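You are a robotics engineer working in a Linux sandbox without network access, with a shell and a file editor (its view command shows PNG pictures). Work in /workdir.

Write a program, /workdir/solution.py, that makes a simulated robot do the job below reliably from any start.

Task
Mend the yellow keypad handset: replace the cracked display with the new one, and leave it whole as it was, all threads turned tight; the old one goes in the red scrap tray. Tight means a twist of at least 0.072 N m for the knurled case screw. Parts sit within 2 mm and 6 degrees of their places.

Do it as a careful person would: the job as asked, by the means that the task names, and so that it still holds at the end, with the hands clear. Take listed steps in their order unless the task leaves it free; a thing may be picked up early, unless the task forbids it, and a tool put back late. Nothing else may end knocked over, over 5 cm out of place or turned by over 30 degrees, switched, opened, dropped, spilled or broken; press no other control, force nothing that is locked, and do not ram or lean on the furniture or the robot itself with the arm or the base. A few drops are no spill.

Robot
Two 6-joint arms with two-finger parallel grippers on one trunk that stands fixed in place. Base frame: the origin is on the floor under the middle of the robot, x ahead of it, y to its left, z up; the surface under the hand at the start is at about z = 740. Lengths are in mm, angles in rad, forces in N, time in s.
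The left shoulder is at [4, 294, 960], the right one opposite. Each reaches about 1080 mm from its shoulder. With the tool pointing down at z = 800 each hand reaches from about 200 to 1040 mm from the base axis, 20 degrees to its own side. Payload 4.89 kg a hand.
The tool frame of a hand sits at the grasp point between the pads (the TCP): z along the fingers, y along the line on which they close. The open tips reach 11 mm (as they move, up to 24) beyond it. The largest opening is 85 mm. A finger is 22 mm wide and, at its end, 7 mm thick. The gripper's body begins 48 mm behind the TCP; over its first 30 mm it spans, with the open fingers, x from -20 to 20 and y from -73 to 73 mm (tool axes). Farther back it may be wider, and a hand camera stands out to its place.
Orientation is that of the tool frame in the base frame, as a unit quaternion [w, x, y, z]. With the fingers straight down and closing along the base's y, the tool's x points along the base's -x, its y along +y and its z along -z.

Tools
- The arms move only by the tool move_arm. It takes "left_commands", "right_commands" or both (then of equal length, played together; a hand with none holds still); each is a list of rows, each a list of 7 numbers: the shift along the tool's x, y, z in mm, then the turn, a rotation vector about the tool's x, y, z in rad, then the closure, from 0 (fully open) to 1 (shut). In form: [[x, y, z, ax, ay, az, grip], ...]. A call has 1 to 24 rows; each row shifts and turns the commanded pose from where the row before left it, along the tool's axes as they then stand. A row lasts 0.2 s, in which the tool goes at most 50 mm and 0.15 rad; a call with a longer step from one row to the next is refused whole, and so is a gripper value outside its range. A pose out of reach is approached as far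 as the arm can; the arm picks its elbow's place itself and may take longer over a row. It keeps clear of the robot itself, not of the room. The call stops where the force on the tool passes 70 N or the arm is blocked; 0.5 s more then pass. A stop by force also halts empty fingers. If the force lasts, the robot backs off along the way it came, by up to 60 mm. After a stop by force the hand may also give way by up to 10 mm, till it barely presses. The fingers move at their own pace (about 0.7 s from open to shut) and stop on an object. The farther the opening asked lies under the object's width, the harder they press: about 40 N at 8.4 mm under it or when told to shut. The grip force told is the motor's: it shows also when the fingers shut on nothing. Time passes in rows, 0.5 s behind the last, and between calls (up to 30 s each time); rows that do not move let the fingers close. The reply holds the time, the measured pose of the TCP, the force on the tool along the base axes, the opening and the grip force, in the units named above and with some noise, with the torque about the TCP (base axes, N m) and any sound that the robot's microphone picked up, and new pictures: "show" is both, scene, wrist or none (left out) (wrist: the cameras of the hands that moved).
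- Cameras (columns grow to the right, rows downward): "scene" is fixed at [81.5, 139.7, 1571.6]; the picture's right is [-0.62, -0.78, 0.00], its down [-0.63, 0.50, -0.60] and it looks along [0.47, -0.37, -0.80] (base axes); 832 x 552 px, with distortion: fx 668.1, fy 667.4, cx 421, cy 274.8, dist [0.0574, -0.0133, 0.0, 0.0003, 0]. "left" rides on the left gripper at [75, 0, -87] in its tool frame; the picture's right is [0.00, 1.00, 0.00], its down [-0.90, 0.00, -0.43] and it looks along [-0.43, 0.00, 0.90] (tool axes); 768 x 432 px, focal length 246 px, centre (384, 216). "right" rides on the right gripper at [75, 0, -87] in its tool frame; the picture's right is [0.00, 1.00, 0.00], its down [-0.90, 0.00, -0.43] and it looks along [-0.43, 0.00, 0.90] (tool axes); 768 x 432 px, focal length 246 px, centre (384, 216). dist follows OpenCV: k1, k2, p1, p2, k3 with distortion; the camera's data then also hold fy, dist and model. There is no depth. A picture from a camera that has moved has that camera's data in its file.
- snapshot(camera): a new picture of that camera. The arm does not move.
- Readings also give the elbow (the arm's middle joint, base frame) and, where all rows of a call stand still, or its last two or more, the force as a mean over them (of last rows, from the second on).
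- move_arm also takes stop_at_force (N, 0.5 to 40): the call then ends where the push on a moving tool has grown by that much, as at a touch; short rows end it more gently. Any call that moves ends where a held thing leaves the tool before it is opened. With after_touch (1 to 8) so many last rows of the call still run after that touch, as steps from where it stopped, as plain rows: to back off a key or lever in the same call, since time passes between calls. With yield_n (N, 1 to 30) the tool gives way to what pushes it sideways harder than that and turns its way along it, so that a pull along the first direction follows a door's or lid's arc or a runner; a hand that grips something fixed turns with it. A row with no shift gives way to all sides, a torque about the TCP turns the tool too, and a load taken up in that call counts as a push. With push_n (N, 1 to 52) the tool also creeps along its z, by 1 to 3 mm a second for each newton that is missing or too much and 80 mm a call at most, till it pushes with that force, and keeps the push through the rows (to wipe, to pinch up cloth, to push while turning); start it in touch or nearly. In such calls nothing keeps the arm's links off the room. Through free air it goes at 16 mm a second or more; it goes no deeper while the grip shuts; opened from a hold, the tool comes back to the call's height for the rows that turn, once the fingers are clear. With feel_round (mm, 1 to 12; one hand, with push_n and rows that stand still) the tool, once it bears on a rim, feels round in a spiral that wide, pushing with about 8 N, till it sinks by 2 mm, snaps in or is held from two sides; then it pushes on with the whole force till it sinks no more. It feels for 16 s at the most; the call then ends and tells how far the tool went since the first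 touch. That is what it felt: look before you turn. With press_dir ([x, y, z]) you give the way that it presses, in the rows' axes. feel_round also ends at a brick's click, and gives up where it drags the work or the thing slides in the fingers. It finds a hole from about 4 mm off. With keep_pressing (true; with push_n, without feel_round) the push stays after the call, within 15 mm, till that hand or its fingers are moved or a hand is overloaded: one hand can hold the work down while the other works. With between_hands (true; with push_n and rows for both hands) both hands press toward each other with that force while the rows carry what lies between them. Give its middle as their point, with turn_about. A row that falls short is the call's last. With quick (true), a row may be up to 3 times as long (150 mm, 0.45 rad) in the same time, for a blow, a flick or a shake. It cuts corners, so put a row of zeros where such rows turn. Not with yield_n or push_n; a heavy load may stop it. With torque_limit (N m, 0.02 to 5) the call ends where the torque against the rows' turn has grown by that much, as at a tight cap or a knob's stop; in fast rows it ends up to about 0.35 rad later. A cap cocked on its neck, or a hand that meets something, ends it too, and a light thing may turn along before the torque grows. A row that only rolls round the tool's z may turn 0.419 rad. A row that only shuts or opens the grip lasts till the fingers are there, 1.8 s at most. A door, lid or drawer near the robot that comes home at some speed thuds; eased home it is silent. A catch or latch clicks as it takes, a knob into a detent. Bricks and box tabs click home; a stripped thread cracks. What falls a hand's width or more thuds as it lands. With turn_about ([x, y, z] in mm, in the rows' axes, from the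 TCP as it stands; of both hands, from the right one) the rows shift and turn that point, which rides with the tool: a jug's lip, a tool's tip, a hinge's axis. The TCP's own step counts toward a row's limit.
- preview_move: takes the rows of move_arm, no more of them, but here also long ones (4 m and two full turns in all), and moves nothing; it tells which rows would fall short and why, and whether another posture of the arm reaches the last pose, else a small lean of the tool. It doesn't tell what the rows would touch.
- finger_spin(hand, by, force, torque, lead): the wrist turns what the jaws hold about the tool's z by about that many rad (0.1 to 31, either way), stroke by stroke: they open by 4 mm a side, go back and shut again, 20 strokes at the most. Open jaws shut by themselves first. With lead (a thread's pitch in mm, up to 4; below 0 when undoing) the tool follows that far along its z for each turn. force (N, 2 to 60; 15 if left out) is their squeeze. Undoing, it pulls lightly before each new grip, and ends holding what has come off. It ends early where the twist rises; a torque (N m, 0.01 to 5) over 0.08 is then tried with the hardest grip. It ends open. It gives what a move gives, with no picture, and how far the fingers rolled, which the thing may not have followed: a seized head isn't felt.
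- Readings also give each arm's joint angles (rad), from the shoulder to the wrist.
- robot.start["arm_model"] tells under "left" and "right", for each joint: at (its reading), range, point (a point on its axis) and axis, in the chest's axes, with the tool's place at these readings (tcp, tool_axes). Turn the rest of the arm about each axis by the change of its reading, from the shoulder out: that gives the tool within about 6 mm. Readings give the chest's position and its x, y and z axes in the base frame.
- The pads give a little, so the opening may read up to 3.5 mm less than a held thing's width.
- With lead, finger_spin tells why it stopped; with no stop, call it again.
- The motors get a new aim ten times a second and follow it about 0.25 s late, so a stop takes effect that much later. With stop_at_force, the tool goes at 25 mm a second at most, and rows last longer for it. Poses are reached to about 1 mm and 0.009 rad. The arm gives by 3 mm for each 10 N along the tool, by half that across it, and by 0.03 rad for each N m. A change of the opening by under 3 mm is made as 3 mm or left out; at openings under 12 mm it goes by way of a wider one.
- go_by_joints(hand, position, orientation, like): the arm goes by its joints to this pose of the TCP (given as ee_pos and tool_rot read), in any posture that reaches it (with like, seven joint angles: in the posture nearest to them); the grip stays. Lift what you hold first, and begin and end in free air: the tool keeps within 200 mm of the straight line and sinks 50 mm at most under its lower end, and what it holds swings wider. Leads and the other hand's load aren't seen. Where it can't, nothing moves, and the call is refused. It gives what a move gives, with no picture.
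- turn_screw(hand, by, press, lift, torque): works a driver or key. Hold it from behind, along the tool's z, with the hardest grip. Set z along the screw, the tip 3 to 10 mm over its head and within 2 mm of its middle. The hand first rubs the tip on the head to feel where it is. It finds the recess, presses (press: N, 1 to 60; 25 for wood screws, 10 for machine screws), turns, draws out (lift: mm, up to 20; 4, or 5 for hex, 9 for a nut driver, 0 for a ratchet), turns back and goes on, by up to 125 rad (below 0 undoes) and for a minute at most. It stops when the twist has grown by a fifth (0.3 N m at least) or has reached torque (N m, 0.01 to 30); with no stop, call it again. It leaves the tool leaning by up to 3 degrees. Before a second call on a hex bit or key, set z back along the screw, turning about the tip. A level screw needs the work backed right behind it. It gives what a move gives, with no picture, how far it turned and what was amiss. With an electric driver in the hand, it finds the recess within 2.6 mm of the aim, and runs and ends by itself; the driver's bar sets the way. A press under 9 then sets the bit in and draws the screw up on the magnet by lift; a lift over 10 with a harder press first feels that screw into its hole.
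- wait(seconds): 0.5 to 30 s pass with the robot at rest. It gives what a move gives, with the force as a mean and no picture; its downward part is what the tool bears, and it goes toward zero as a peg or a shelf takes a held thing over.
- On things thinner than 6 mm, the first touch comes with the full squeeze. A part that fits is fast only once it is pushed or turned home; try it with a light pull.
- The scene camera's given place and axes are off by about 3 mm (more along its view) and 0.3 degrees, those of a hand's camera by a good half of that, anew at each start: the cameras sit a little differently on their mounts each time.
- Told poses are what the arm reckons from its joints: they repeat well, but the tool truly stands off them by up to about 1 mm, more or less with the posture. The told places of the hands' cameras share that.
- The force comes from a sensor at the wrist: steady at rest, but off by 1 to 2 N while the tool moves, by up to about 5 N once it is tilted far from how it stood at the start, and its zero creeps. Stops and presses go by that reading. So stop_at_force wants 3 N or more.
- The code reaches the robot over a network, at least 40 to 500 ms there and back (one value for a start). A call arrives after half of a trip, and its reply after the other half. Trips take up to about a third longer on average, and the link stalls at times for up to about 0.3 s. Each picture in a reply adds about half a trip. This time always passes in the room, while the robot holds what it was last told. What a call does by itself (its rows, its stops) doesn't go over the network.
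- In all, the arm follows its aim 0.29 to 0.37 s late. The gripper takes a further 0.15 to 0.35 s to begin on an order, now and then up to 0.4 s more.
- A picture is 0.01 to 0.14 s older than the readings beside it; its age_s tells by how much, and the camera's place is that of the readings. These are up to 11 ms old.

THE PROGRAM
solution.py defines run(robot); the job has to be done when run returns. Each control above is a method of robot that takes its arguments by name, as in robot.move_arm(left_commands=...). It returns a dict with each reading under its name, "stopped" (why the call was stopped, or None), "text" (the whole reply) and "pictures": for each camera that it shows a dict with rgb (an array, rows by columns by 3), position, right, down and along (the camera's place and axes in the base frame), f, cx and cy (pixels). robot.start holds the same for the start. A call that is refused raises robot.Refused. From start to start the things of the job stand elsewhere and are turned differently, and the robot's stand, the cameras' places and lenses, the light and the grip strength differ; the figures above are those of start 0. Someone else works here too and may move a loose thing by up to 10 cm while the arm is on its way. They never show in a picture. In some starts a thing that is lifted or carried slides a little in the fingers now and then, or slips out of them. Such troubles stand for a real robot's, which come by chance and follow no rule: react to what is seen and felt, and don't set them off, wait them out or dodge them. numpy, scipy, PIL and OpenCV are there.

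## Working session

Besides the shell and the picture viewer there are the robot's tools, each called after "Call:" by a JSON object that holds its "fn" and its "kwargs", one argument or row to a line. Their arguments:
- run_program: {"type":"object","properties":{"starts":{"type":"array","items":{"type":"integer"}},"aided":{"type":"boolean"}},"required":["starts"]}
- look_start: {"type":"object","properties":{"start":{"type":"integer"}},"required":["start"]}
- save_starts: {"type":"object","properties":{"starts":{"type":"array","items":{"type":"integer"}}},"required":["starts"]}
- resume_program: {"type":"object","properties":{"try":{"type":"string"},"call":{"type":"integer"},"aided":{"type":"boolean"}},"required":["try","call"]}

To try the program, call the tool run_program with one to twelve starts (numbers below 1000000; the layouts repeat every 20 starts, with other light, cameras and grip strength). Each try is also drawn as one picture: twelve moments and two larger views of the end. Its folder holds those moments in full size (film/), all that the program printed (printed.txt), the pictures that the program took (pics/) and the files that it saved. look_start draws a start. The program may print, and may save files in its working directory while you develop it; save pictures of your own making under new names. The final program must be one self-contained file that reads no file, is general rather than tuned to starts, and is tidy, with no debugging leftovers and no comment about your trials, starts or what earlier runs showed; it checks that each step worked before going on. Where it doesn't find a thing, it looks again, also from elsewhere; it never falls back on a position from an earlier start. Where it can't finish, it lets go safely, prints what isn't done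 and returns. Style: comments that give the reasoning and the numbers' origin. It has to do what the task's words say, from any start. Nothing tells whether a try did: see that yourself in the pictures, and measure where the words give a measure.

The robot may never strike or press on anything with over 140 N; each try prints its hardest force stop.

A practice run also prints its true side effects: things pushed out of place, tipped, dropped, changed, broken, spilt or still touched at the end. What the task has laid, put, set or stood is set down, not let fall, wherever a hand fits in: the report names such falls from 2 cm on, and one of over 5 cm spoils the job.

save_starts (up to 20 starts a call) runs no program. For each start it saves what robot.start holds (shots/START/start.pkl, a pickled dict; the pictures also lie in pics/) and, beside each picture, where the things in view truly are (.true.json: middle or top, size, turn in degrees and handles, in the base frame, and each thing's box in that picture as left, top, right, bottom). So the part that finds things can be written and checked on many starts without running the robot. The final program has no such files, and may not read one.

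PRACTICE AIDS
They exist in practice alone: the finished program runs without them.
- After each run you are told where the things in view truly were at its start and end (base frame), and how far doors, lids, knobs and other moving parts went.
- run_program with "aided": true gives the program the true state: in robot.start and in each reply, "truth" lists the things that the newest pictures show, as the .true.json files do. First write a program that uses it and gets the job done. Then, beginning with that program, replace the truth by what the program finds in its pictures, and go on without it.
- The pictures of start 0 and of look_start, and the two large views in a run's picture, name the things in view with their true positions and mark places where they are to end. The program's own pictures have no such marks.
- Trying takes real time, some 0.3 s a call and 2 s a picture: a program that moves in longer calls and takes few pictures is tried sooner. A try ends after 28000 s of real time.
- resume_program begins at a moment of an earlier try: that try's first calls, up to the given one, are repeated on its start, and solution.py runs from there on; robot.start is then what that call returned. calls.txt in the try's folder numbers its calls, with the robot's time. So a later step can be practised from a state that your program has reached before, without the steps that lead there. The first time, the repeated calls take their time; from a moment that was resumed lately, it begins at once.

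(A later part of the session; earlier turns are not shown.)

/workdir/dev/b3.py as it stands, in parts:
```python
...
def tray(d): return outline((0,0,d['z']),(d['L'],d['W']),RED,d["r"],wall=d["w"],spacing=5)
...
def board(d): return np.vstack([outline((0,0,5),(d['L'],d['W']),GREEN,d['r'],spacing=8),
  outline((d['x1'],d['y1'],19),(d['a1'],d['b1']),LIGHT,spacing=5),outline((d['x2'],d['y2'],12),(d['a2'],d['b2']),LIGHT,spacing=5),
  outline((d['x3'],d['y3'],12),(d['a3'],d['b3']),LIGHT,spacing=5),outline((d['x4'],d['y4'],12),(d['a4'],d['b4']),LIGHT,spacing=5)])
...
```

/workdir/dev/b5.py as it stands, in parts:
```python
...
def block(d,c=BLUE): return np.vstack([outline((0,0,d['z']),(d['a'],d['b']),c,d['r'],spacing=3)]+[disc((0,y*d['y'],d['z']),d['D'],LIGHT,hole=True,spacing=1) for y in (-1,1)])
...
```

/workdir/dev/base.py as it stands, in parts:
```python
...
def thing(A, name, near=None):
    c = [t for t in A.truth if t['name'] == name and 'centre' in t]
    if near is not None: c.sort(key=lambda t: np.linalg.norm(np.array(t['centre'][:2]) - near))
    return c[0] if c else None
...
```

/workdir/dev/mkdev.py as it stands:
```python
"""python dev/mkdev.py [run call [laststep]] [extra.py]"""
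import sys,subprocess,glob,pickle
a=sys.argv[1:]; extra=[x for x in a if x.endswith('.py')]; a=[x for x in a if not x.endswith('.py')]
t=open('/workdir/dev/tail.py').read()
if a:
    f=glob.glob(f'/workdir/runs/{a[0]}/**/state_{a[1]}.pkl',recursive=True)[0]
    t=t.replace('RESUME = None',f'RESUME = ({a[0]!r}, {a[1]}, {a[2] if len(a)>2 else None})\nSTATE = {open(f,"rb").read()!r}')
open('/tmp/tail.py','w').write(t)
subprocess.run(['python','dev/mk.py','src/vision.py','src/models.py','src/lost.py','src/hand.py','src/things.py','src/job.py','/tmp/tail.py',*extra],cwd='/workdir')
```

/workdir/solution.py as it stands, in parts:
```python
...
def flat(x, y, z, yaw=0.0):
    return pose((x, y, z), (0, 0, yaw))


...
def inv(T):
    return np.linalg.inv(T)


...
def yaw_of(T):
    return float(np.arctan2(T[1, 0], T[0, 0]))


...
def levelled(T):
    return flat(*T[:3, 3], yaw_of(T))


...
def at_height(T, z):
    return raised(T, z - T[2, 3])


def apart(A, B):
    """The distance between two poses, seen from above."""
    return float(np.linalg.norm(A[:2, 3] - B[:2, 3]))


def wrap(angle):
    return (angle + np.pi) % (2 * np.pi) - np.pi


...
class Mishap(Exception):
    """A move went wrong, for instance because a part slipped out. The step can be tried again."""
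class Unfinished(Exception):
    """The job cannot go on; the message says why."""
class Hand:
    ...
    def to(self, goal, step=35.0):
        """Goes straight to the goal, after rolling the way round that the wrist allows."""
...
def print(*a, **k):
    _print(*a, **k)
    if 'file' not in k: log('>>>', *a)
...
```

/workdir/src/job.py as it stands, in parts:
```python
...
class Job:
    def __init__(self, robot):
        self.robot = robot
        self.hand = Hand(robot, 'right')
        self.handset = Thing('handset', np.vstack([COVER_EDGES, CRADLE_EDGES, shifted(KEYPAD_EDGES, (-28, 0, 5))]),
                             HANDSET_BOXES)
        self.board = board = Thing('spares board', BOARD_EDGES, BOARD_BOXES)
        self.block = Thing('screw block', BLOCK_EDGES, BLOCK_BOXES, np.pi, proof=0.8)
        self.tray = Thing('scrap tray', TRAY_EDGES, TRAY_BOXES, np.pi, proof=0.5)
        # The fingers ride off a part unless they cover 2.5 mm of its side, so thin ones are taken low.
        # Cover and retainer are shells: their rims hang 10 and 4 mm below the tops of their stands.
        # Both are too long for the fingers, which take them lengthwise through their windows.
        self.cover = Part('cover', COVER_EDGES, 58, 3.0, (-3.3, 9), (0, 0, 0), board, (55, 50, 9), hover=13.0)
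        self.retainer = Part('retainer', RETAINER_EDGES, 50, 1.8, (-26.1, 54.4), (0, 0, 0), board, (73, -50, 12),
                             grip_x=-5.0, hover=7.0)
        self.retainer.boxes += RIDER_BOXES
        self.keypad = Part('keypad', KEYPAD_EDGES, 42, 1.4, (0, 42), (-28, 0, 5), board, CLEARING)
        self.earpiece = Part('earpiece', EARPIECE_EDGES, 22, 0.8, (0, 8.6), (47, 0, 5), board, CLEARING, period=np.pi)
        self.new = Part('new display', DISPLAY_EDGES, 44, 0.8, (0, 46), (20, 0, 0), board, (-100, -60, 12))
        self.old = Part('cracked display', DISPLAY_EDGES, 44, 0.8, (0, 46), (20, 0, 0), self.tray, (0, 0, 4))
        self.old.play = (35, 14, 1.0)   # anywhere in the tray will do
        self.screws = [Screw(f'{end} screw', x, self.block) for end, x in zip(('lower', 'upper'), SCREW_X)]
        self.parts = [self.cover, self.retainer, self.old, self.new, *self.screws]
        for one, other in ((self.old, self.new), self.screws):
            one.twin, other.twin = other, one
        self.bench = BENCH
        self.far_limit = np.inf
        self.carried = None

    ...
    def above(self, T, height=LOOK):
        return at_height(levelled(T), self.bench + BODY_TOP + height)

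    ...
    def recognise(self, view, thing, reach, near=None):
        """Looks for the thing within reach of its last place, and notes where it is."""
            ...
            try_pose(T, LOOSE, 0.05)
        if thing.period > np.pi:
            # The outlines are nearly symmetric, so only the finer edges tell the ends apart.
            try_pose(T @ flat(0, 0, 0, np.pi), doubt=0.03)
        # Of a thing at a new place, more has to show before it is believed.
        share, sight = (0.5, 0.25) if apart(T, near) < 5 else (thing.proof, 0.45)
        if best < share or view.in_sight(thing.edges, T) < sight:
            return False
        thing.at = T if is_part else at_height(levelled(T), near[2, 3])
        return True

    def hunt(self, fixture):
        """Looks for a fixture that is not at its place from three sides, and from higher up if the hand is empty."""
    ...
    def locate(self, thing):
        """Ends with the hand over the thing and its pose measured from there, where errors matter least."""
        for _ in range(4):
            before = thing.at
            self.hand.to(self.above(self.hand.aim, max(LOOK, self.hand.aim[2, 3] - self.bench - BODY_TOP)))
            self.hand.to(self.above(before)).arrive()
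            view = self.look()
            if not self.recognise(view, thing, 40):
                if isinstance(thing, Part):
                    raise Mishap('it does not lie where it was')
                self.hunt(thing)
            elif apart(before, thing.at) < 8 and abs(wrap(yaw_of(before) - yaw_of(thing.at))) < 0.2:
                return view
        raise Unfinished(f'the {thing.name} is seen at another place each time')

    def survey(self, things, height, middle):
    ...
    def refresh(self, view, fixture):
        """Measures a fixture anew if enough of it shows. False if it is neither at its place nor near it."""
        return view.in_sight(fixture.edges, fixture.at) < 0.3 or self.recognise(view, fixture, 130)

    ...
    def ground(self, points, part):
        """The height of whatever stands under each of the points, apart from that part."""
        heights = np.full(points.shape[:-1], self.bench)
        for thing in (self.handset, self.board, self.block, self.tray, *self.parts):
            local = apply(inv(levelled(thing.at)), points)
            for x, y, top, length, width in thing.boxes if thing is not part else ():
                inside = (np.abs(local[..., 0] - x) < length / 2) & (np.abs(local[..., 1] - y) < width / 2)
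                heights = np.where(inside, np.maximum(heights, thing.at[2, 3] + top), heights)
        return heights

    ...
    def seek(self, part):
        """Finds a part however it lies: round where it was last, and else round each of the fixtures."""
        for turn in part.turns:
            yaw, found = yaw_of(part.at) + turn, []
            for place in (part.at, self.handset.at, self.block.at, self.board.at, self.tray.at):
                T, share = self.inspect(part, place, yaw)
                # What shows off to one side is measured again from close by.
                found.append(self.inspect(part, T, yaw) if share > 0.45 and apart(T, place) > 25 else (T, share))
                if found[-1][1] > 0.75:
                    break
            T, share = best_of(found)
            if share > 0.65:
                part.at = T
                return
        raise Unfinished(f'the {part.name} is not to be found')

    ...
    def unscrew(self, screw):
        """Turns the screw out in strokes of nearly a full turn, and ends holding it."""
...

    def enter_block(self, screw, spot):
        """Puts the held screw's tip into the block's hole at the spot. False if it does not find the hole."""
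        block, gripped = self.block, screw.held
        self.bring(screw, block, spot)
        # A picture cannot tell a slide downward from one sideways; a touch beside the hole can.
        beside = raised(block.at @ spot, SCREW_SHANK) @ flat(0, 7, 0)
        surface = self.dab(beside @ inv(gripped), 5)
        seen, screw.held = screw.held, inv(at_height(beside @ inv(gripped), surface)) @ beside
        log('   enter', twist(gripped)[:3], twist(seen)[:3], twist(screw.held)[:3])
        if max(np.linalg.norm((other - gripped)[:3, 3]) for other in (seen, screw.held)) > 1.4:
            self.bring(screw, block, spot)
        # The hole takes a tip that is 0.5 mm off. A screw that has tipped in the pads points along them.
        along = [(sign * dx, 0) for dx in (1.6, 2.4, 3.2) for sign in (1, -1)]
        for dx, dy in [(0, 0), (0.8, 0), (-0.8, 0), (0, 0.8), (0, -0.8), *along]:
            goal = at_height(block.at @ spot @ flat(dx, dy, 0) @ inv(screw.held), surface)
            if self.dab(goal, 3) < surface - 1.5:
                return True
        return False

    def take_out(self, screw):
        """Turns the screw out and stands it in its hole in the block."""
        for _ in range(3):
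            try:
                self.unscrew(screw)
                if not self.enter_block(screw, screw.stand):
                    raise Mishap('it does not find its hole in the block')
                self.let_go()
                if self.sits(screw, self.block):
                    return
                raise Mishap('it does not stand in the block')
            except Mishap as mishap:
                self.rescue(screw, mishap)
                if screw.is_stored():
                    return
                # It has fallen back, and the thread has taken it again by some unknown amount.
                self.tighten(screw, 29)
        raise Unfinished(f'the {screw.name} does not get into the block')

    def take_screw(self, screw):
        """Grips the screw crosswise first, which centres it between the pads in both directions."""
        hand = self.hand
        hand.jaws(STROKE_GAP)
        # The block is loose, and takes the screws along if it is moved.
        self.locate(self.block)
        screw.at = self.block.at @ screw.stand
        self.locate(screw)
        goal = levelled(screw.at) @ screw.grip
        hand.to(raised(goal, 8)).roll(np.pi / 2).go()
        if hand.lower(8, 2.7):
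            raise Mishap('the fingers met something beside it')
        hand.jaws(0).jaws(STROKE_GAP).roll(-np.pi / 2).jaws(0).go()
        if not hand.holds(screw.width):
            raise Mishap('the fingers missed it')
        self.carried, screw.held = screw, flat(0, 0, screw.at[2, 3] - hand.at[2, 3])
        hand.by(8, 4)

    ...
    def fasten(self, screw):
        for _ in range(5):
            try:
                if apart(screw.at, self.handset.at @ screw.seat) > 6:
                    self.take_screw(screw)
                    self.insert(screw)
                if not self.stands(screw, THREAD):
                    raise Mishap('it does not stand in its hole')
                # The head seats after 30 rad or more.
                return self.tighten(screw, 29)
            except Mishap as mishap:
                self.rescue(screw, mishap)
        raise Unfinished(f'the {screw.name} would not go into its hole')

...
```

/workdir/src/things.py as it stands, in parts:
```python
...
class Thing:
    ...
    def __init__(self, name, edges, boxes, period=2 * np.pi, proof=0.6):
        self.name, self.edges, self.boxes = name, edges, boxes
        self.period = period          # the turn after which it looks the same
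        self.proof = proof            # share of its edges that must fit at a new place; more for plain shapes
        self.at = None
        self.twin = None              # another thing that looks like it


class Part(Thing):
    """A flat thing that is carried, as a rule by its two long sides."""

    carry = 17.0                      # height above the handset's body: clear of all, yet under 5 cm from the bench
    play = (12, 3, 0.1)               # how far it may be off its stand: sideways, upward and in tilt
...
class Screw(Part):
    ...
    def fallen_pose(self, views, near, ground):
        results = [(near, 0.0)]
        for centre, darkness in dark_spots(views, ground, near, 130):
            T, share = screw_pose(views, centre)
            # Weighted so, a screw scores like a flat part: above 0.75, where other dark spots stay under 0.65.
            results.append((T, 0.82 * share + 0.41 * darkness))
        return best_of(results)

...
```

Call:
{"fn": "run_program", "kwargs": {
  "starts": [76,77,78,79,80,81],
  "aided": true
}}

```text
start 76: the program ran to its end; ended at 542 s after 259 calls; force stops 0; side effects: none; picture: runs/055_start76/film.png
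truly, at the start (base frame, mm): new display middle [428.0, -109.0, 754.0], turned -82.0 degrees; display retainer middle [535.0, -210.0, 765.0], turned -90.0 degrees; keypad middle [507.0, -210.0, 771.0], turned -90.0 degrees; yellow front cover middle [535.0, -210.0, 768.0], turned -90.0 degrees; knurled case screw middle [474.0, -210.0, 774.0], turned -90.0 degrees; knurled case screw middle [596.0, -210.0, 774.0], turned -90.0 degrees; cracked display middle [555.0, -210.0, 764.0], turned -90.0 degrees; red scrap tray top [575.0, -390.0, 744.0], turned -90.0 degrees; spares board middle [518.0, -35.0, 749.0], turned -82.0 degrees; module bracket middle [590.0, 159.0, 754.0], turned -90.0 degrees; handset body middle [535.0, -210.0, 762.0], turned -90.0 degrees; zoom camera middle [470.0, 159.0, 754.0], turned -90.0 degrees; screw block middle [435.0, -360.0, 746.0], turned -90.0 degrees; repair leaflet middle [789.0, -210.0, 873.0], turned -90.0 degrees; processor shield middle [415.0, 159.0, 754.0], turned -90.0 degrees; lens ring middle [525.0, 211.0, 754.0], turned -90.0 degrees
truly, at the end (base frame, mm): new display middle [555.0, -210.0, 764.0], turned -90.0 degrees; display retainer middle [535.0, -210.0, 765.0], turned -90.0 degrees; keypad middle [507.0, -210.0, 771.0], turned -90.0 degrees; yellow front cover middle [535.0, -210.0, 768.0], turned -90.0 degrees; knurled case screw middle [474.0, -210.0, 774.0], turned -146.0 degrees; knurled case screw middle [596.0, -210.0, 774.0], turned -135.0 degrees; cracked display middle [575.0, -390.0, 746.0], turned -90.0 degrees; red scrap tray top [575.0, -390.0, 744.0], turned -90.0 degrees; handset body middle [535.0, -210.0, 762.0], turned -90.0 degrees; screw block middle [435.0, -360.0, 746.0], turned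 -90.0 degrees; spares board middle [518.0, -35.0, 749.0], turned -82.0 degrees; red scrap tray middle [575.0, -390.0, 751.0], turned -90.0 degrees; radio shield middle [470.0, 315.0, 754.0], turned -90.0 degrees; speaker module middle [415.0, 315.0, 755.0], turned -90.0 degrees; sim holder middle [470.0, 263.0, 754.0], turned -90.0 degrees; charging port module middle [415.0, 263.0, 755.0], turned -90.0 degrees
done: find and measure the handset
done: find spares board, screw block and scrap tray
done: take out the case screws
done: lift off cover and retainer
done: put the cracked display in the scrap tray
done: fit the new display
done: put back retainer, keypad and earpiece
done: put back the cover
INJECT lower screw row 1 of 18
lower screw: the held thing left the tool (injected)
lower screw: twist 0.106 N m after 32.5 rad
lower screw: head -0.0 mm against before
INJECT upper screw row 3 of 19
upper screw: the held thing left the tool (injected)
upper screw: twist 0.116 N m after 32.2 rad
upper screw: head -0.1 mm against before
lower screw: twist 0.095 N m after 2.1 rad
done: turn the case screws tight

start 77: the program ran to its end; ended at 662 s after 286 calls; force stops 0; side effects: none; picture: runs/055_start77/film.png
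truly, at the start (base frame, mm): new display middle [514.0, -107.0, 754.0], turned -78.0 degrees; display retainer middle [635.0, -210.0, 765.0], turned -90.0 degrees; keypad middle [607.0, -210.0, 771.0], turned -90.0 degrees; yellow front cover middle [635.0, -210.0, 768.0], turned -90.0 degrees; knurled case screw middle [574.0, -210.0, 774.0], turned -90.0 degrees; knurled case screw middle [696.0, -210.0, 774.0], turned -90.0 degrees; cracked display middle [655.0, -210.0, 764.0], turned -90.0 degrees; red scrap tray top [675.0, -390.0, 744.0], turned -90.0 degrees; zoom camera middle [570.0, 159.0, 754.0], turned -90.0 degrees; spares board middle [599.0, -28.0, 749.0], turned -78.0 degrees; processor shield middle [515.0, 159.0, 754.0], turned -90.0 degrees; wide camera middle [570.0, 211.0, 754.0], turned -90.0 degrees; vibration motor middle [515.0, 211.0, 755.0], turned -90.0 degrees; module bracket middle [690.0, 159.0, 754.0], turned -90.0 degrees; lens ring middle [625.0, 211.0, 754.0], turned -90.0 degrees; screw block middle [535.0, -360.0, 746.0], turned -90.0 degrees
truly, at the end (base frame, mm): new display middle [655.0, -210.0, 764.0], turned -90.0 degrees; display retainer middle [635.0, -210.0, 765.0], turned -90.0 degrees; keypad middle [607.0, -210.0, 771.0], turned -90.0 degrees; yellow front cover middle [635.0, -210.0, 768.0], turned -90.0 degrees; knurled case screw middle [574.0, -210.0, 774.0], turned -143.0 degrees; knurled case screw middle [696.0, -210.0, 774.0], turned 72.0 degrees; cracked display middle [675.0, -390.0, 746.0], turned -90.0 degrees; red scrap tray top [675.0, -390.0, 744.0], turned -90.0 degrees; handset body middle [635.0, -210.0, 762.0], turned -90.0 degrees; screw block middle [535.0, -360.0, 746.0], turned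 -90.0 degrees; spares board middle [599.0, -28.0, 749.0], turned -78.0 degrees; red scrap tray middle [675.0, -390.0, 751.0], turned -90.0 degrees; speaker module middle [515.0, 315.0, 755.0], turned -90.0 degrees; charging port module middle [515.0, 263.0, 755.0], turned -90.0 degrees; vibration motor middle [515.0, 211.0, 755.0], turned -90.0 degrees; repair leaflet middle [881.0, -259.0, 873.0], turned -90.0 degrees
done: find and measure the handset
done: find spares board, screw block and scrap tray
INJECT lower screw row 15 of 17
lower screw: the held thing left the tool (injected)
INJECT upper screw row 10 of 19
upper screw: the held thing left the tool (injected)
done: take out the case screws
done: lift off cover and retainer
done: put the cracked display in the scrap tray
done: fit the new display
done: put back retainer, keypad and earpiece
done: put back the cover
lower screw: twist 0.095 N m after 32.5 rad
lower screw: head -0.0 mm against before
INJECT upper screw row 5 of 20
upper screw: the held thing left the tool (injected)
upper screw: twist 0.097 N m after 33.2 rad
upper screw: head -0.1 mm against before
lower screw: twist 0.125 N m after 1.4 rad
done: turn the case screws tight

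start 78: the program ran to its end; ended at 559 s after 258 calls; force stops 0; side effects: none; picture: runs/055_start78/film.png
truly, at the start (base frame, mm): new display middle [525.0, -96.0, 754.0], turned -81.0 degrees; display retainer middle [635.0, -210.0, 765.0], turned -90.0 degrees; keypad middle [607.0, -210.0, 771.0], turned -90.0 degrees; yellow front cover middle [635.0, -210.0, 768.0], turned -90.0 degrees; knurled case screw middle [574.0, -210.0, 774.0], turned -90.0 degrees; knurled case screw middle [696.0, -210.0, 774.0], turned -90.0 degrees; cracked display middle [655.0, -210.0, 764.0], turned -90.0 degrees; red scrap tray top [675.0, -390.0, 744.0], turned -90.0 degrees; spares board middle [614.0, -21.0, 749.0], turned -81.0 degrees; zoom camera middle [570.0, 159.0, 754.0], turned -90.0 degrees; module bracket middle [690.0, 159.0, 754.0], turned -90.0 degrees; processor shield middle [515.0, 159.0, 754.0], turned -90.0 degrees; lens ring middle [625.0, 211.0, 754.0], turned -90.0 degrees; wide camera middle [570.0, 211.0, 754.0], turned -90.0 degrees; vibration motor middle [515.0, 211.0, 755.0], turned -90.0 degrees; module parts board middle [610.0, 237.0, 748.0], turned -90.0 degrees
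truly, at the end (base frame, mm): new display middle [655.0, -210.0, 764.0], turned -90.0 degrees; display retainer middle [635.0, -210.0, 765.0], turned -90.0 degrees; keypad middle [607.0, -210.0, 771.0], turned -90.0 degrees; yellow front cover middle [636.0, -210.0, 768.0], turned -90.0 degrees; knurled case screw middle [574.0, -210.0, 774.0], turned -144.0 degrees; knurled case screw middle [696.0, -210.0, 774.0], turned -131.0 degrees; cracked display middle [675.0, -390.0, 746.0], turned -90.0 degrees; red scrap tray top [675.0, -390.0, 744.0], turned -90.0 degrees; handset body middle [635.0, -210.0, 762.0], turned -90.0 degrees; screw block middle [535.0, -360.0, 746.0], turned -90.0 degrees; spares board middle [614.0, -21.0, 749.0], turned -81.0 degrees; red scrap tray middle [675.0, -390.0, 751.0], turned -90.0 degrees; speaker module middle [515.0, 315.0, 755.0], turned -90.0 degrees; charging port module middle [515.0, 263.0, 755.0], turned -90.0 degrees; vibration motor middle [515.0, 211.0, 755.0], turned -90.0 degrees; radio shield middle [570.0, 315.0, 754.0], turned -90.0 degrees
done: find and measure the handset
done: find spares board, screw block and scrap tray
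done: take out the case screws
done: lift off cover and retainer
done: put the cracked display in the scrap tray
new display: stopped in row 6 (right hand): the held thing left the tool; the commanded pose is now the measured one
done: fit the new display
done: put back retainer, keypad and earpiece
done: put back the cover
lower screw: twist 0.094 N m after 32.5 rad
lower screw: head -0.2 mm against before
INJECT upper screw row 0 of 20
upper screw: the held thing left the tool (injected)
upper screw: twist 0.114 N m after 32.2 rad
upper screw: head -0.1 mm against before
lower screw: twist 0.103 N m after 1.8 rad
done: turn the case screws tight

start 79: the program ran to its end; ended at 971 s after 417 calls; force stops 0; side effects: none; picture: runs/055_start79/film.png
truly, at the start (base frame, mm): new display middle [551.0, -115.0, 754.0], turned -92.0 degrees; display retainer middle [685.0, -260.0, 765.0], turned -90.0 degrees; keypad middle [657.0, -260.0, 771.0], turned -90.0 degrees; yellow front cover middle [685.0, -260.0, 768.0], turned -90.0 degrees; knurled case screw middle [624.0, -260.0, 774.0], turned -90.0 degrees; knurled case screw middle [746.0, -260.0, 774.0], turned -90.0 degrees; cracked display middle [705.0, -260.0, 764.0], turned -90.0 degrees; red scrap tray top [725.0, -440.0, 744.0], turned -90.0 degrees; processor shield middle [565.0, 109.0, 754.0], turned -90.0 degrees; screw block middle [585.0, -410.0, 746.0], turned -90.0 degrees; zoom camera middle [620.0, 109.0, 754.0], turned -90.0 degrees; vibration motor middle [565.0, 161.0, 755.0], turned -90.0 degrees; wide camera middle [620.0, 161.0, 754.0], turned -90.0 degrees; spares board middle [653.0, -58.0, 749.0], turned -92.0 degrees; lens ring middle [675.0, 161.0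, 754.0], turned -90.0 degrees; charging port module middle [565.0, 213.0, 755.0], turned -90.0 degrees
truly, at the end (base frame, mm): new display middle [705.0, -260.0, 764.0], turned -90.0 degrees; display retainer middle [685.0, -260.0, 765.0], turned -91.0 degrees; keypad middle [657.0, -259.0, 771.0], turned -91.0 degrees; yellow front cover middle [685.0, -260.0, 768.0], turned -90.0 degrees; knurled case screw middle [624.0, -260.0, 774.0], turned 122.0 degrees; knurled case screw middle [746.0, -260.0, 774.0], turned -139.0 degrees; cracked display middle [724.0, -440.0, 746.0], turned -90.0 degrees; red scrap tray top [725.0, -440.0, 744.0], turned -90.0 degrees; handset body middle [685.0, -260.0, 762.0], turned -90.0 degrees; screw block middle [585.0, -410.0, 746.0], turned -90.0 degrees; red scrap tray middle [725.0, -440.0, 751.0], turned -90.0 degrees; spares board middle [653.0, -58.0, 749.0], turned -92.0 degrees; speaker module middle [565.0, 265.0, 755.0], turned -90.0 degrees; repair leaflet middle [938.0, -221.0, 873.0], turned -93.0 degrees; charging port module middle [565.0, 213.0, 755.0], turned -90.0 degrees; radio shield middle [620.0, 265.0, 754.0], turned -90.0 degrees
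done: find and measure the handset
done: find spares board, screw block and scrap tray
INJECT lower screw row 15 of 18
lower screw: the held thing left the tool (injected)
INJECT upper screw row 15 of 19
upper screw: the held thing left the tool (injected)
done: take out the case screws
done: lift off cover and retainer
done: put the cracked display in the scrap tray
done: fit the new display
done: put back retainer, keypad and earpiece
done: put back the cover
lower screw: it has slid in the fingers
lower screw: twist 0.093 N m after 32.5 rad
lower screw: head +0.1 mm against before
INJECT upper screw row 10 of 20
upper screw: the held thing left the tool (injected)
upper screw: twist 0.110 N m after 32.2 rad
upper screw: head -0.0 mm against before
lower screw: twist 0.095 N m after 1.0 rad
done: turn the case screws tight

start 80: the program ran to its end; ended at 396 s after 166 calls; force stops 0; side effects: none; picture: runs/055_start80/film.png
truly, at the start (base frame, mm): new display middle [428.0, -62.0, 754.0], turned -87.0 degrees; display retainer middle [535.0, -210.0, 765.0], turned -90.0 degrees; keypad middle [507.0, -210.0, 771.0], turned -90.0 degrees; yellow front cover middle [535.0, -210.0, 768.0], turned -90.0 degrees; knurled case screw middle [474.0, -210.0, 774.0], turned -90.0 degrees; knurled case screw middle [596.0, -210.0, 774.0], turned -90.0 degrees; cracked display middle [555.0, -210.0, 764.0], turned -90.0 degrees; red scrap tray top [575.0, -390.0, 744.0], turned -90.0 degrees; screw block middle [435.0, -360.0, 746.0], turned -90.0 degrees; spares board middle [524.0, 3.0, 749.0], turned -87.0 degrees; red scrap tray middle [575.0, -390.0, 751.0], turned -90.0 degrees; module bracket middle [590.0, 159.0, 754.0],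 turned -90.0 degrees; zoom camera middle [470.0, 159.0, 754.0], turned -90.0 degrees; handset body middle [535.0, -210.0, 762.0], turned -90.0 degrees; lens ring middle [525.0, 211.0, 754.0], turned -90.0 degrees; processor shield middle [415.0, 159.0, 754.0], turned -90.0 degrees
truly, at the end (base frame, mm): new display middle [428.0, -62.0, 754.0], turned -87.0 degrees; display retainer middle [535.0, -210.0, 765.0], turned -90.0 degrees; keypad middle [507.0, -210.0, 771.0], turned -90.0 degrees; yellow front cover middle [535.0, -210.0, 768.0], turned -90.0 degrees; knurled case screw middle [433.0, -378.0, 753.0], turned -63.0 degrees; knurled case screw middle [554.0, -198.0, 773.0], turned 80.0 degrees; cracked display middle [555.0, -210.0, 764.0], turned -90.0 degrees; red scrap tray top [575.0, -390.0, 744.0], turned -90.0 degrees; red scrap tray middle [575.0, -390.0, 751.0], turned -90.0 degrees; screw block middle [434.0, -358.0, 746.0], turned -90.0 degrees; handset body middle [535.0, -210.0, 762.0], turned -90.0 degrees; radio shield middle [470.0, 315.0, 754.0], turned -90.0 degrees; speaker module middle [415.0, 315.0, 755.0], turned -90.0 degrees; sim holder middle [470.0, 263.0, 754.0], turned -90.0 degrees; charging port module middle [415.0, 263.0, 755.0], turned -90.0 degrees; earpiece module middle [525.0, 315.0, 754.0], turned -90.0 degrees
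done: find and measure the handset
done: find spares board, screw block and scrap tray
INJECT lower screw row 14 of 17
lower screw: the held thing left the tool (injected)
INJECT upper screw row 10 of 19
upper screw: the held thing left the tool (injected)
stopped: the fingers cannot get at the upper screw. Not done: take out the case screws; lift off cover and retainer; put the cracked display in the scrap tray; fit the new display; put back retainer, keypad and earpiece; put back the cover; turn the case screws tight

start 81: the program ran to its end; ended at 515 s after 235 calls; force stops 0; side effects: none; picture: runs/055_start81/film.png
truly, at the start (base frame, mm): new display middle [600.0, -132.0, 754.0], turned -94.0 degrees; display retainer middle [735.0, -260.0, 765.0], turned -90.0 degrees; keypad middle [707.0, -260.0, 771.0], turned -90.0 degrees; yellow front cover middle [735.0, -260.0, 768.0], turned -90.0 degrees; knurled case screw middle [674.0, -260.0, 774.0], turned -90.0 degrees; knurled case screw middle [796.0, -260.0, 774.0], turned -90.0 degrees; cracked display middle [755.0, -260.0, 764.0], turned -90.0 degrees; red scrap tray top [775.0, -440.0, 744.0], turned -90.0 degrees; processor shield middle [615.0, 109.0, 754.0], turned -90.0 degrees; zoom camera middle [670.0, 109.0, 754.0], turned -90.0 degrees; spares board middle [704.0, -79.0, 749.0], turned -94.0 degrees; vibration motor middle [615.0, 161.0, 755.0], turned -90.0 degrees; wide camera middle [670.0, 161.0, 754.0], turned -90.0 degrees; lens ring middle [725.0, 161.0, 754.0], turned -90.0 degrees; charging port module middle [615.0, 213.0, 755.0], turned -90.0 degrees; module bracket middle [790.0, 109.0, 754.0], turned -90.0 degrees
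truly, at the end (base frame, mm): new display middle [755.0, -260.0, 764.0], turned -90.0 degrees; display retainer middle [735.0, -260.0, 765.0], turned -91.0 degrees; keypad middle [707.0, -259.0, 771.0], turned -91.0 degrees; yellow front cover middle [735.0, -260.0, 768.0], turned -90.0 degrees; knurled case screw middle [674.0, -260.0, 774.0], turned -128.0 degrees; knurled case screw middle [796.0, -260.0, 774.0], turned -125.0 degrees; cracked display middle [775.0, -440.0, 746.0], turned -90.0 degrees; red scrap tray top [775.0, -440.0, 744.0], turned -90.0 degrees; handset body middle [735.0, -260.0, 762.0], turned -90.0 degrees; screw block middle [635.0, -410.0, 746.0], turned -90.0 degrees; spares board middle [704.0, -79.0, 749.0], turned -94.0 degrees; red scrap tray middle [775.0, -440.0, 751.0], turned -90.0 degrees; repair leaflet middle [972.0, -263.0, 873.0], turned -91.0 degrees; speaker module middle [615.0, 265.0, 755.0], turned -90.0 degrees; charging port module middle [615.0, 213.0, 755.0], turned -90.0 degrees; vibration motor middle [615.0, 161.0, 755.0], turned -90.0 degrees
done: find and measure the handset
done: find spares board, screw block and scrap tray
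done: take out the case screws
done: lift off cover and retainer
done: put the cracked display in the scrap tray
done: fit the new display
done: put back retainer, keypad and earpiece
done: put back the cover
lower screw: twist 0.107 N m after 32.5 rad
lower screw: head -0.0 mm against before
upper screw: twist 0.103 N m after 32.2 rad
upper screw: head -0.0 mm against before
lower screw: twist 0.095 N m after 1.0 rad
done: turn the case screws tight
```

```bash
cd /workdir; for f in runs/0{19,20,26,47,54,55}_*/printed.txt; do grep -H -E "left the tool|slid|slipped|missed|met some|does not" $f | grep -v injected; done | cut -c1-200; grep -n "new display: stopped in row" -B12 -A3 runs/055_start78/debug.txt | cut -c1-230 | grep -v truth; grep -n "it has slid" -B8 runs/055_start79/debug.txt | cut -c1-230 | grep -v truth
```

```text
runs/019_start23/printed.txt:stopped: the lower screw does not find its hole. Not done: take out the case screws; lift off cover and retainer; put the cracked display in the scrap tray; fit the new di
runs/019_start26/printed.txt:cracked display: stopped in row 4 (right hand): the held thing left the tool; the commanded pose is now the measured one
runs/020_start23/printed.txt:cracked display: stopped in row 1 (right hand): the held thing left the tool; the commanded pose is now the measured one
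runs/020_start27/printed.txt:cracked display: stopped in row 1 (right hand): the held thing left the tool; the commanded pose is now the measured one
runs/020_start27/printed.txt:cracked display: the fingers missed the cracked display
runs/020_start27/printed.txt:cracked display: the fingers missed the cracked display
runs/020_start27/printed.txt:cracked display: the fingers missed the cracked display
runs/020_start27/printed.txt:cracked display: the fingers missed the cracked display
runs/026_start30/printed.txt:lower screw: stopped in row 6 (right hand): the held thing left the tool; the commanded pose is now the measured one
runs/026_start33/printed.txt:retainer: it does not sit right yet
runs/026_start37/printed.txt:upper screw: the upper screw has slid off the wrist's axis
runs/026_start37/printed.txt:upper screw: the upper screw has slid off the wrist's axis
runs/026_start37/printed.txt:upper screw: the upper screw has slid off the wrist's axis
runs/026_start37/printed.txt:upper screw: the upper screw has slid off the wrist's axis
runs/026_start38/printed.txt:new display: the fingers missed the new display
runs/047_start40/printed.txt:retainer: stopped in row 11 (right hand): the held thing left the tool; the commanded pose is now the measured one
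runs/047_start40/printed.txt:retainer: the fingers met something beside the retainer
runs/047_start40/printed.txt:retainer: the fingers met something beside the retainer
runs/047_start40/printed.txt:retainer: the fingers met something beside the retainer
runs/047_start40/printed.txt:retainer: the fingers met something beside the retainer
runs/047_start43/printed.txt:cracked display: stopped in row 13 (right hand): the held thing left the tool; the commanded pose is now the measured one
runs/047_start43/printed.txt:cracked display: the fingers met something beside the cracked display
runs/047_start43/printed.txt:cracked display: the fingers met something beside the cracked display
runs/047_start43/printed.txt:cracked display: the fingers met something beside the cracked display
runs/047_start43/printed.txt:cracked display: the fingers met something beside the cracked display
runs/047_start46/printed.txt:lower screw: stopped in row 16 (right hand): the held thing left the tool; the commanded pose is now the measured one
runs/047_start52/printed.txt:upper screw: it does not stand in its hole
runs/047_start52/printed.txt:upper screw: it does not stand in its hole
runs/047_start52/printed.txt:upper screw: it does not stand in its hole
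runs/054_start73/printed.txt:earpiece: it does not lie where it was
runs/054_start74/printed.txt:cracked display: the fingers missed it
runs/055_start78/printed.txt:new display: stopped in row 6 (right hand): the held thing left the tool; the commanded pose is now the measured one
runs/055_start79/printed.txt:lower screw: it has slid in the fingers
188-      fit DISPLAY_EDGES ['LEVEL'] [675.47 -390.54 744.38 | 0 -0 -3139] q=0.47 d=[-0.12 -0.00 0.01 | 0 0 0]
189->>> done: put the cracked display in the scrap tray
190-==== step 5 at call 101
191-#102 t=244.7 _move<locate<sits n=13 [524.80 -96.30 812.40 | 2 -0 156] F=[0.2, -0.3, 0.3] Tz=0.0 w=54.8 ff=0.1 q7=0.211 
192-#103 PIC look<look<locate<sits<move
194-      fit DISPLAY_EDGES ['LEVEL'] [525.05 -96.25 752.36 | -0 -0 159] q=0.95 d=[-0.20 0.17 -0.00 | -0 -0 -2]
195-      fit DISPLAY_EDGES ['LEVEL'] [525.20 -96.27 752.35 | 0 -0 -2984] q=0.49 d=[-0.14 0.05 -0.01 | 0 -0 -2]
196-#104 t=246.3 _move<grasp<move<fit_new_display n=3 [525.00 -96.30 782.80 | 0 -0 162] F=[-0.2, -0.2, 0.8] Tz=0.04 w=54.8 ff=0.1 q7=0.206 
197-#105 t=247.7 _move<lower<land<grasp n=3 [525.00 -96.40 774.60 | 0 -0 162] F=[-0.5, -0.2, 0.8] Tz=0.02 w=54.8 ff=0.0 q7=0.206 
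198-#106 t=249.7 _move<grasp<move<fit_new_display n=1 [525.00 -96.40 774.80 | 0 -0 162] F=[-0.41, -0.08, 0.96] Tz=0.02 w=44.1 ff=33.1 q7=0.206 
199-#107 t=251.5 _move<bring<_bring n=13 [538.40 -107.70 801.80 | 2 0 144] F=[-0.4, 0.1, 0.5] Tz=0.02 w=35.9 ff=0.2 q7=0.195 ['stopped in row 6 (right hand): the held thing left the tool; the commanded pose is now the measured one
200:>>> new display: stopped in row 6 (right hand): the held thing left the tool; the commanded pose is now the measured one
201-#108 t=252.8 _move<rescue<move<fit_new_display n=3 [538.30 -107.70 801.90 | 2 -2 144] F=[-0.33, 0.18, 0.54] Tz=0.03 w=35.9 ff=0.1 q7=0.195 
202-#109 t=256.6 _move<inspect<seek n=10 [538.30 -107.70 812.50 | 2 -0 1568] F=[-0.2, -0.1, -0.2] Tz=0.02 w=84.8 ff=0.1 q7=-1.229 
203-#110 PIC look<inspect<seek<rescue<move
485-#271 t=629.5 _move<lower<take_screw<fasten n=3 [584.50 -429.60 776.30 | 0 2 -1568] F=[-0.2, -0.7, 0.7] Tz=0.05 w=22.1 ff=0.1 q7=1.292 
486-#272 t=633.6 _move<take_screw<fasten<fasten_screws n=7 [584.50 -429.50 776.50 | 2 4 4] F=[-0.5, -0.9, 1.0] Tz=0.01 w=13.5 ff=38.8 q7=-0.279 
487-#273 t=638.0 _move<bring<_bring n=17 [623.00 -260.10 811.40 | -2 -0 -1559] F=[-0.5, -1.1, 0.9] Tz=0.01 w=13.5 ff=38.7 q7=1.607 
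488-#274 PIC look<bring<_bring<insert<fasten
490-      fit SCREW_EDGES ['UPRIGHT'] [622.96 -261.21 785.86 | -2 0 -1559] q=0.73 d=[1.08 -0.02 0.00 | 0 0 -0]
491-      fit COVER_EDGES ['LEVEL'] [683.42 -259.74 761.01 | -0 -0 8] q=0.99 d=[-0.34 0.11 0.05 | -0 -0 1]
492-   insert [  1.08  -0.02 -25.55]
493:>>> lower screw: it has slid in the fingers
```

```bash
cd /workdir; for s in 76 77 78 79 80; do echo == $s; grep -E "INJECT|inspect |take_up |options|^>>> .*screw:" runs/055_start$s/debug.txt | grep -v "^#" | cut -c1-170; done
```

```text
== 76
>>> INJECT lower screw row 1 of 18
>>> lower screw: the held thing left the tool (injected)
   inspect lower screw [ 434.16 -379.98  752.09    0.     -0.      0.02] tilt 2.2030549186194376e-06 1.0858491442106173
>>> lower screw: twist 0.106 N m after 32.5 rad
>>> lower screw: head -0.0 mm against before
>>> INJECT upper screw row 3 of 19
>>> upper screw: the held thing left the tool (injected)
   inspect upper screw [ 434.27 -339.64  751.89   -0.     -0.     -0.01] tilt 2.8087799509736517e-06 1.087097265210267
>>> upper screw: twist 0.116 N m after 32.2 rad
>>> upper screw: head -0.1 mm against before
>>> lower screw: twist 0.095 N m after 2.1 rad
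== 77
>>> INJECT lower screw row 15 of 17
>>> lower screw: the held thing left the tool (injected)
   inspect lower screw [ 534.36 -379.38  751.99    0.      0.     -0.  ] tilt 1.6619972579002726e-06 1.0549793587832712
>>> INJECT upper screw row 10 of 19
>>> upper screw: the held thing left the tool (injected)
   inspect upper screw [ 658.45 -290.25  744.67   -0.57    0.71    1.27] tilt 0.8399829544328461 0.9906238523520304
   inspect upper screw [ 658.56 -289.95  744.67   -0.56    0.71    1.26] tilt 0.8399924875892171 0.9603429788121396
   options 15
   take_up 0.389992571882914 [ 661.3  -278.    766.95   -0.3     0.38    1.32] 14 [ -1.35  -0.   -25.39   0.     0.39  -0.  ]
   inspect upper screw [549.4  -42.08 749.22  -0.73   0.61   1.64] tilt 0.8399913781665189 0.9951895851186865
   options 16
   take_up 0.6399914377711636 [547.17 -29.98 772.37  -0.61   0.51   1.67] 14 [  5.5    0.   -25.63  -0.     0.14  -0.  ]
   inspect upper screw [ 534.88 -339.85  751.9    -0.      0.      0.08] tilt 3.44020020384051e-07 1.023363631534345
>>> lower screw: twist 0.095 N m after 32.5 rad
>>> lower screw: head -0.0 mm against before
>>> INJECT upper screw row 5 of 20
>>> upper screw: the held thing left the tool (injected)
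   inspect upper screw [ 534.91 -340.    751.95    0.     -0.      0.09] tilt 1.427325908889595e-06 1.0345217163067297
>>> upper screw: twist 0.097 N m after 33.2 rad
>>> upper screw: head -0.1 mm against before
>>> lower screw: twist 0.125 N m after 1.4 rad
== 78
   inspect new display [525.21 -96.34 752.69  -0.    -0.     0.18] tilt 0.003606354659006571 0.9711538461538461
>>> lower screw: twist 0.094 N m after 32.5 rad
>>> lower screw: head -0.2 mm against before
>>> INJECT upper screw row 0 of 20
>>> upper screw: the held thing left the tool (injected)
   inspect upper screw [ 535.54 -340.3   752.11    0.     -0.      0.02] tilt 1.4376338833801e-06 1.0927261089804572
>>> upper screw: twist 0.114 N m after 32.2 rad
>>> upper screw: head -0.1 mm against before
>>> lower screw: twist 0.103 N m after 1.8 rad
== 79
>>> INJECT lower screw row 15 of 18
>>> lower screw: the held thing left the tool (injected)
   inspect lower screw [ 578.77 -415.17  758.83   -0.12    3.14    0.  ] tilt 3.1415899682368202 0.962459949687865
   options 24
   take_up 8.9260422241593 [ 578.46 -410.96  778.07   -0.34   -0.36   -1.47] 14 [ -4.57  -0.   -19.16   1.97  -1.97  -0.45]
   inspect lower screw [598.72 -64.02 751.16  -1.16   1.24   1.16] tilt 1.5708020580577615 0.9478933891074468
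   options 24
   take_up 3.6422382146264907 [599.56 -50.88 771.07  -0.37  -0.34  -1.6 ] 14 [  3.2    0.   -23.66   1.67   0.    -2.66]
   inspect lower screw [600.96 -59.09 748.77  -0.6    0.59   1.52] tilt 0.7567455397035748 1.0526794248942042
   options 16
   take_up 0.3067455397035751 [600.61 -47.04 771.27  -0.36   0.35   1.57] 14 [ -1.07   0.   -25.5   -0.     0.31   0.  ]
   inspect lower screw [ 584.   -429.72  751.7     0.     -0.      0.09] tilt 2.468740633599519e-06 1.0434819678012865
>>> INJECT upper screw row 15 of 19
>>> upper screw: the held thing left the tool (injected)
   inspect upper screw [ 636.86 -333.2   746.62    0.04    3.14   -0.  ] tilt 3.1415857829586153 0.9321415544013779
   inspect upper screw [ 637.2  -333.29  746.84   -0.07    3.14    0.  ] tilt 3.141591721224721 0.9019079967429974
   options 26
   take_up 8.921240585697907 [ 637.38 -337.5   766.07    0.36   -0.35    1.58] 14 [ -4.57   0.   -19.15  -1.97  -1.97   0.45]
   inspect upper screw [603.4  -63.49 751.49  -1.15   1.24   1.15] tilt 1.5708001360675117 0.9818664114920364
   options 24
   take_up 3.6408001360675124 [604.41 -50.36 771.4   -0.34   0.36   1.47] 14 [ -3.2    0.   -23.66   0.     1.12   0.  ]
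   inspect upper screw [601.84 -59.4  748.96  -0.68   0.64   1.53] tilt 0.8399780265292072 1.0130715334202538
   options 16
   take_up 0.38997811082290423 [601.06 -47.16 771.24  -0.34  -0.36  -1.48] 14 [  1.35  -0.   -25.39   0.61   0.    -3.08]
   inspect upper screw [ 583.95 -388.82  751.55    0.     -0.      0.05] tilt 3.365188983666773e-06 1.0605740756114197
>>> lower screw: it has slid in the fingers
   inspect lower screw [ 583.7  -429.12  751.66    0.     -0.      0.23] tilt 1.6532903818227935e-06 1.0377733769574218
>>> lower screw: twist 0.093 N m after 32.5 rad
>>> lower screw: head +0.1 mm against before
>>> INJECT upper screw row 10 of 20
>>> upper screw: the held thing left the tool (injected)
   inspect upper screw [ 598.26 -378.69  757.77   -0.      0.      0.08] tilt 3.161470196205993e-06 0.8761342492193799
   inspect upper screw [ 598.29 -378.51  757.34    0.     -0.      0.22] tilt 5.273032288729768e-06 0.8620913642731496
   options 51
   take_up 5.273016861839225e-06 [ 598.29 -378.51  783.      0.      0.      0.22] 14 [  0.     0.   -25.66   0.    -0.    -0.  ]
   inspect upper screw [ 584.39 -389.29  751.68    0.     -0.      0.04] tilt 5.1382220242267885e-06 1.0439769289914018
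>>> upper screw: twist 0.110 N m after 32.2 rad
>>> upper screw: head -0.0 mm against before
>>> lower screw: twist 0.095 N m after 1.0 rad
== 80
>>> INJECT lower screw row 14 of 17
>>> lower screw: the held thing left the tool (injected)
   inspect lower screw [ 450.03 -385.08  759.42    0.03    3.14   -0.  ] tilt 3.141590554006134 0.9133574758969139
   options 28
   take_up 8.41636221586567 [ 464.27 -385.32  772.78    0.01    0.7    -0.02] 14 [ -2.29   0.   -19.4   -0.     2.44  -0.  ]
   inspect lower screw [468.07  -6.86 752.    -1.27   1.17   1.27] tilt 1.570783600486746 0.9968573432229187
   options 24
   take_up 3.8016113522121238 [466.98   6.26 772.07  -0.33  -0.36  -1.46] 14 [  3.13  -0.   -23.8   -1.67   0.     2.66]
   inspect lower screw [473.67  -2.22 749.73  -0.72   0.62   1.61] tilt 0.8399909164697373 0.9929349176548886
   options 16
   take_up 0.45045604916369486 [471.75   9.89 772.07  -0.39   0.33   1.7 ] 14 [ -1.32   0.   -25.45   0.     0.39  -0.  ]
   inspect lower screw [ 433.33 -378.35  752.23    0.     -0.      0.01] tilt 1.93898407693096e-06 1.0733649381244421
>>> INJECT upper screw row 10 of 19
>>> upper screw: the held thing left the tool (injected)
   inspect upper screw [ 519.43 -197.13  770.6     0.03    1.38   -0.03] tilt 1.3822385344499857 0.6927149737975277
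   inspect upper screw [ 539.58 -198.99  770.      0.      0.96   -0.01] tilt 0.9585513661565348 0.6752250861293727
   inspect upper screw [ 519.36 -197.44  771.79    0.      1.45   -0.  ] tilt 1.4544872300503788 0.6891622111514687
   inspect upper screw [ 455.58 -265.09  744.17   -0.57    0.7     1.27] tilt 0.8400030151737127 0.528436245466817
   inspect upper screw [ 468.08 -203.11  754.74    0.02   -1.57    0.02] tilt 1.5708142248305015 0.541518232525497
   inspect upper screw [619.21 -18.86 750.99   0.81   0.9   -1.3 ] tilt 1.1105729342943795 0.5317650169713231
   inspect upper screw [710.14 -38.61 751.8    0.1    0.73  -0.26] tilt 0.731480740953116 0.5202184459609547
   inspect upper screw [ 527.49 -329.75  757.38    1.58   -0.92    1.58] tilt 1.570795470569656 0.5449311952580274
   inspect upper screw [ 453.45 -331.93  739.76    0.02   -1.24    0.02] tilt 1.2389910225304945 0.602310690031514
   options 0
```

```bash
cd /workdir; cp -r src src_bak_055; python - <<'E'
s=open('src/job.py').read()
def rep(a,b):
    global s
    assert s.count(a)==1,(s.count(a),a)
    s=s.replace(a,b)
rep("""        self.parts = [self.cover, self.retainer, self.old, self.new, *self.screws]
""","""        self.fixtures = [self.handset, self.block, board, self.tray]
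        self.parts = [self.cover, self.retainer, self.old, self.new, *self.screws]
""")
rep("""        thing.at = T if is_part else at_height(levelled(T), near[2, 3])
        return True
""","""        if not is_part:
            T = at_height(levelled(T), near[2, 3])
            # If someone has moved a fixture, what lay on it has gone along.
            for part in self.parts:
                if thing.bears(part) and apart(T, thing.at) > 5:
                    part.at = T @ inv(thing.at) @ part.at
        thing.at = T
        return True
""")
rep("""            if not self.recognise(view, thing, 40):
                if isinstance(thing, Part):
                    raise Mishap('it does not lie where it was')
                self.hunt(thing)
            elif apart(before, thing.at) < 8 and abs(wrap(yaw_of(before) - yaw_of(thing.at))) < 0.2:
                return view
        raise Unfinished(f'the {thing.name} is seen at another place each time')
""","""            found = self.recognise(view, thing, 40)
            if found and apart(before, thing.at) < 8 and abs(wrap(yaw_of(before) - yaw_of(thing.at))) < 0.2:
                return view
            if isinstance(thing, Part):
                seen, thing.at = thing.at, before
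                for fixture in [fixture for fixture in self.fixtures if fixture.bears(thing)]:
                    self.refresh(view, fixture)
                if found:
                    thing.at = seen
                elif apart(before, thing.at) < 1:
                    raise Mishap('it does not lie where it was')
            elif not found:
                self.hunt(thing)
        raise Unfinished(f'the {thing.name} is seen at another place each time')
""")
rep("for thing in (self.handset, self.board, self.block, self.tray, *self.parts):","for thing in self.fixtures + self.parts:")
rep("for place in (part.at, self.handset.at, self.block.at, self.board.at, self.tray.at):","for place in [thing.at for thing in (part, *self.fixtures)]:")
rep("""    def enter_block(self, screw, spot):""","""    def skirt(self, screw):
        \"\"\"Queues a way round the cover's windows, out of which a screw that slips could not be fetched.\"\"\"
        hand, side = self.hand, np.sign((inv(self.handset.at) @ self.block.at)[1, 3])
        beside = self.handset.at @ screw.seat @ flat(0, 70 * side, 0)
        for place, step in ((hand.aim, 12), (flat(*beside[:3, 3], yaw_of(hand.aim)), 25)):
            hand.to(self.above(place, screw.carry - screw.held[2, 3]), step)

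    def enter_block(self, screw, spot):""")
rep("""                self.unscrew(screw)
""","""                self.unscrew(screw)
                self.skirt(screw)
""")
rep("""                    self.take_screw(screw)
""","""                    self.take_screw(screw)
                    self.skirt(screw)
""")
rep("""        self.locate(self.block)
        screw.at = self.block.at @ screw.stand
""","""        self.locate(self.block)
        screw.at = self.block.at @ screw.stand
""")
open('src/job.py','w').write(s)
s=open('src/things.py').read()
rep("""        self.twin = None              # another thing that looks like it
""","""        self.twin = None              # another thing that looks like it

    def bears(self, other):
        if self.at is None or other.at is None:
            return False
        return np.all(np.abs((inv(self.at) @ other.at)[:2, 3]) < np.array(self.boxes[0][3:]) / 2)
""")
rep("""            # Weighted so, a screw scores like a flat part: above 0.75, where other dark spots stay under 0.65.
            results.append((T, 0.82 * share + 0.41 * darkness))""","""            # Weighted so, a screw scores like a flat part: above 0.75, where other dark spots stay under 0.65.
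            results.append((T, 0.76 * share + 0.38 * darkness))""")
open('src/things.py','w').write(s)
E
cat > dev/x_shift.py <<'E'
# ---- practice only: makes the program's belief about a fixture (and what lies on it) or a lone part wrong by up to 10 cm
_sh = dict(rng=None, n=0)
def _shift(job, thing):
    if _sh['rng'] is None:
        _sh['rng'] = np.random.default_rng(int(job.robot.start['pictures']['scene']['rgb'].sum()) % 1000003)
    rng = _sh['rng']
    if rng.random() > 0.5: return
    for _ in range(50):
        a, d = rng.uniform(0, 6.28), rng.uniform(15, 100)
        T = flat(d * np.cos(a), d * np.sin(a), 0) @ thing.at @ flat(0, 0, 0, rng.uniform(-0.2, 0.2))
        if T[1, 3] > job.hand.right_limit + 24 and T[0, 3] < job.far_limit - 90 and T[0, 3] > 420: break
    else: return
    print('SHIFT', thing.name, np.round(T[:2, 3] - thing.at[:2, 3]))
    if not isinstance(thing, Part):
        for p in job.parts:
            if thing.bears(p): p.at = T @ inv(thing.at) @ p.at
    thing.at = T
_mv0 = Job.move
def _mv(job, part, base):
    if part in job.parts:
        src = [f for f in job.fixtures if f.bears(part)]
        if src: _shift(job, src[0])
        _shift(job, base)
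    return _mv0(job, part, base)
Job.move = _mv
_to0, _fa0 = Job.take_out, Job.fasten
def _to(job, screw):
    _shift(job, job.handset); _shift(job, job.block); return _to0(job, screw)
def _fa(job, screw):
    _shift(job, job.handset); _shift(job, job.block); return _fa0(job, screw)
Job.take_out, Job.fasten = _to, _fa
E
python dev/mkdev.py dev/x_shift.py; python -c "import ast;ast.parse(open('solution.py').read())"
```

```text
(no output)
```

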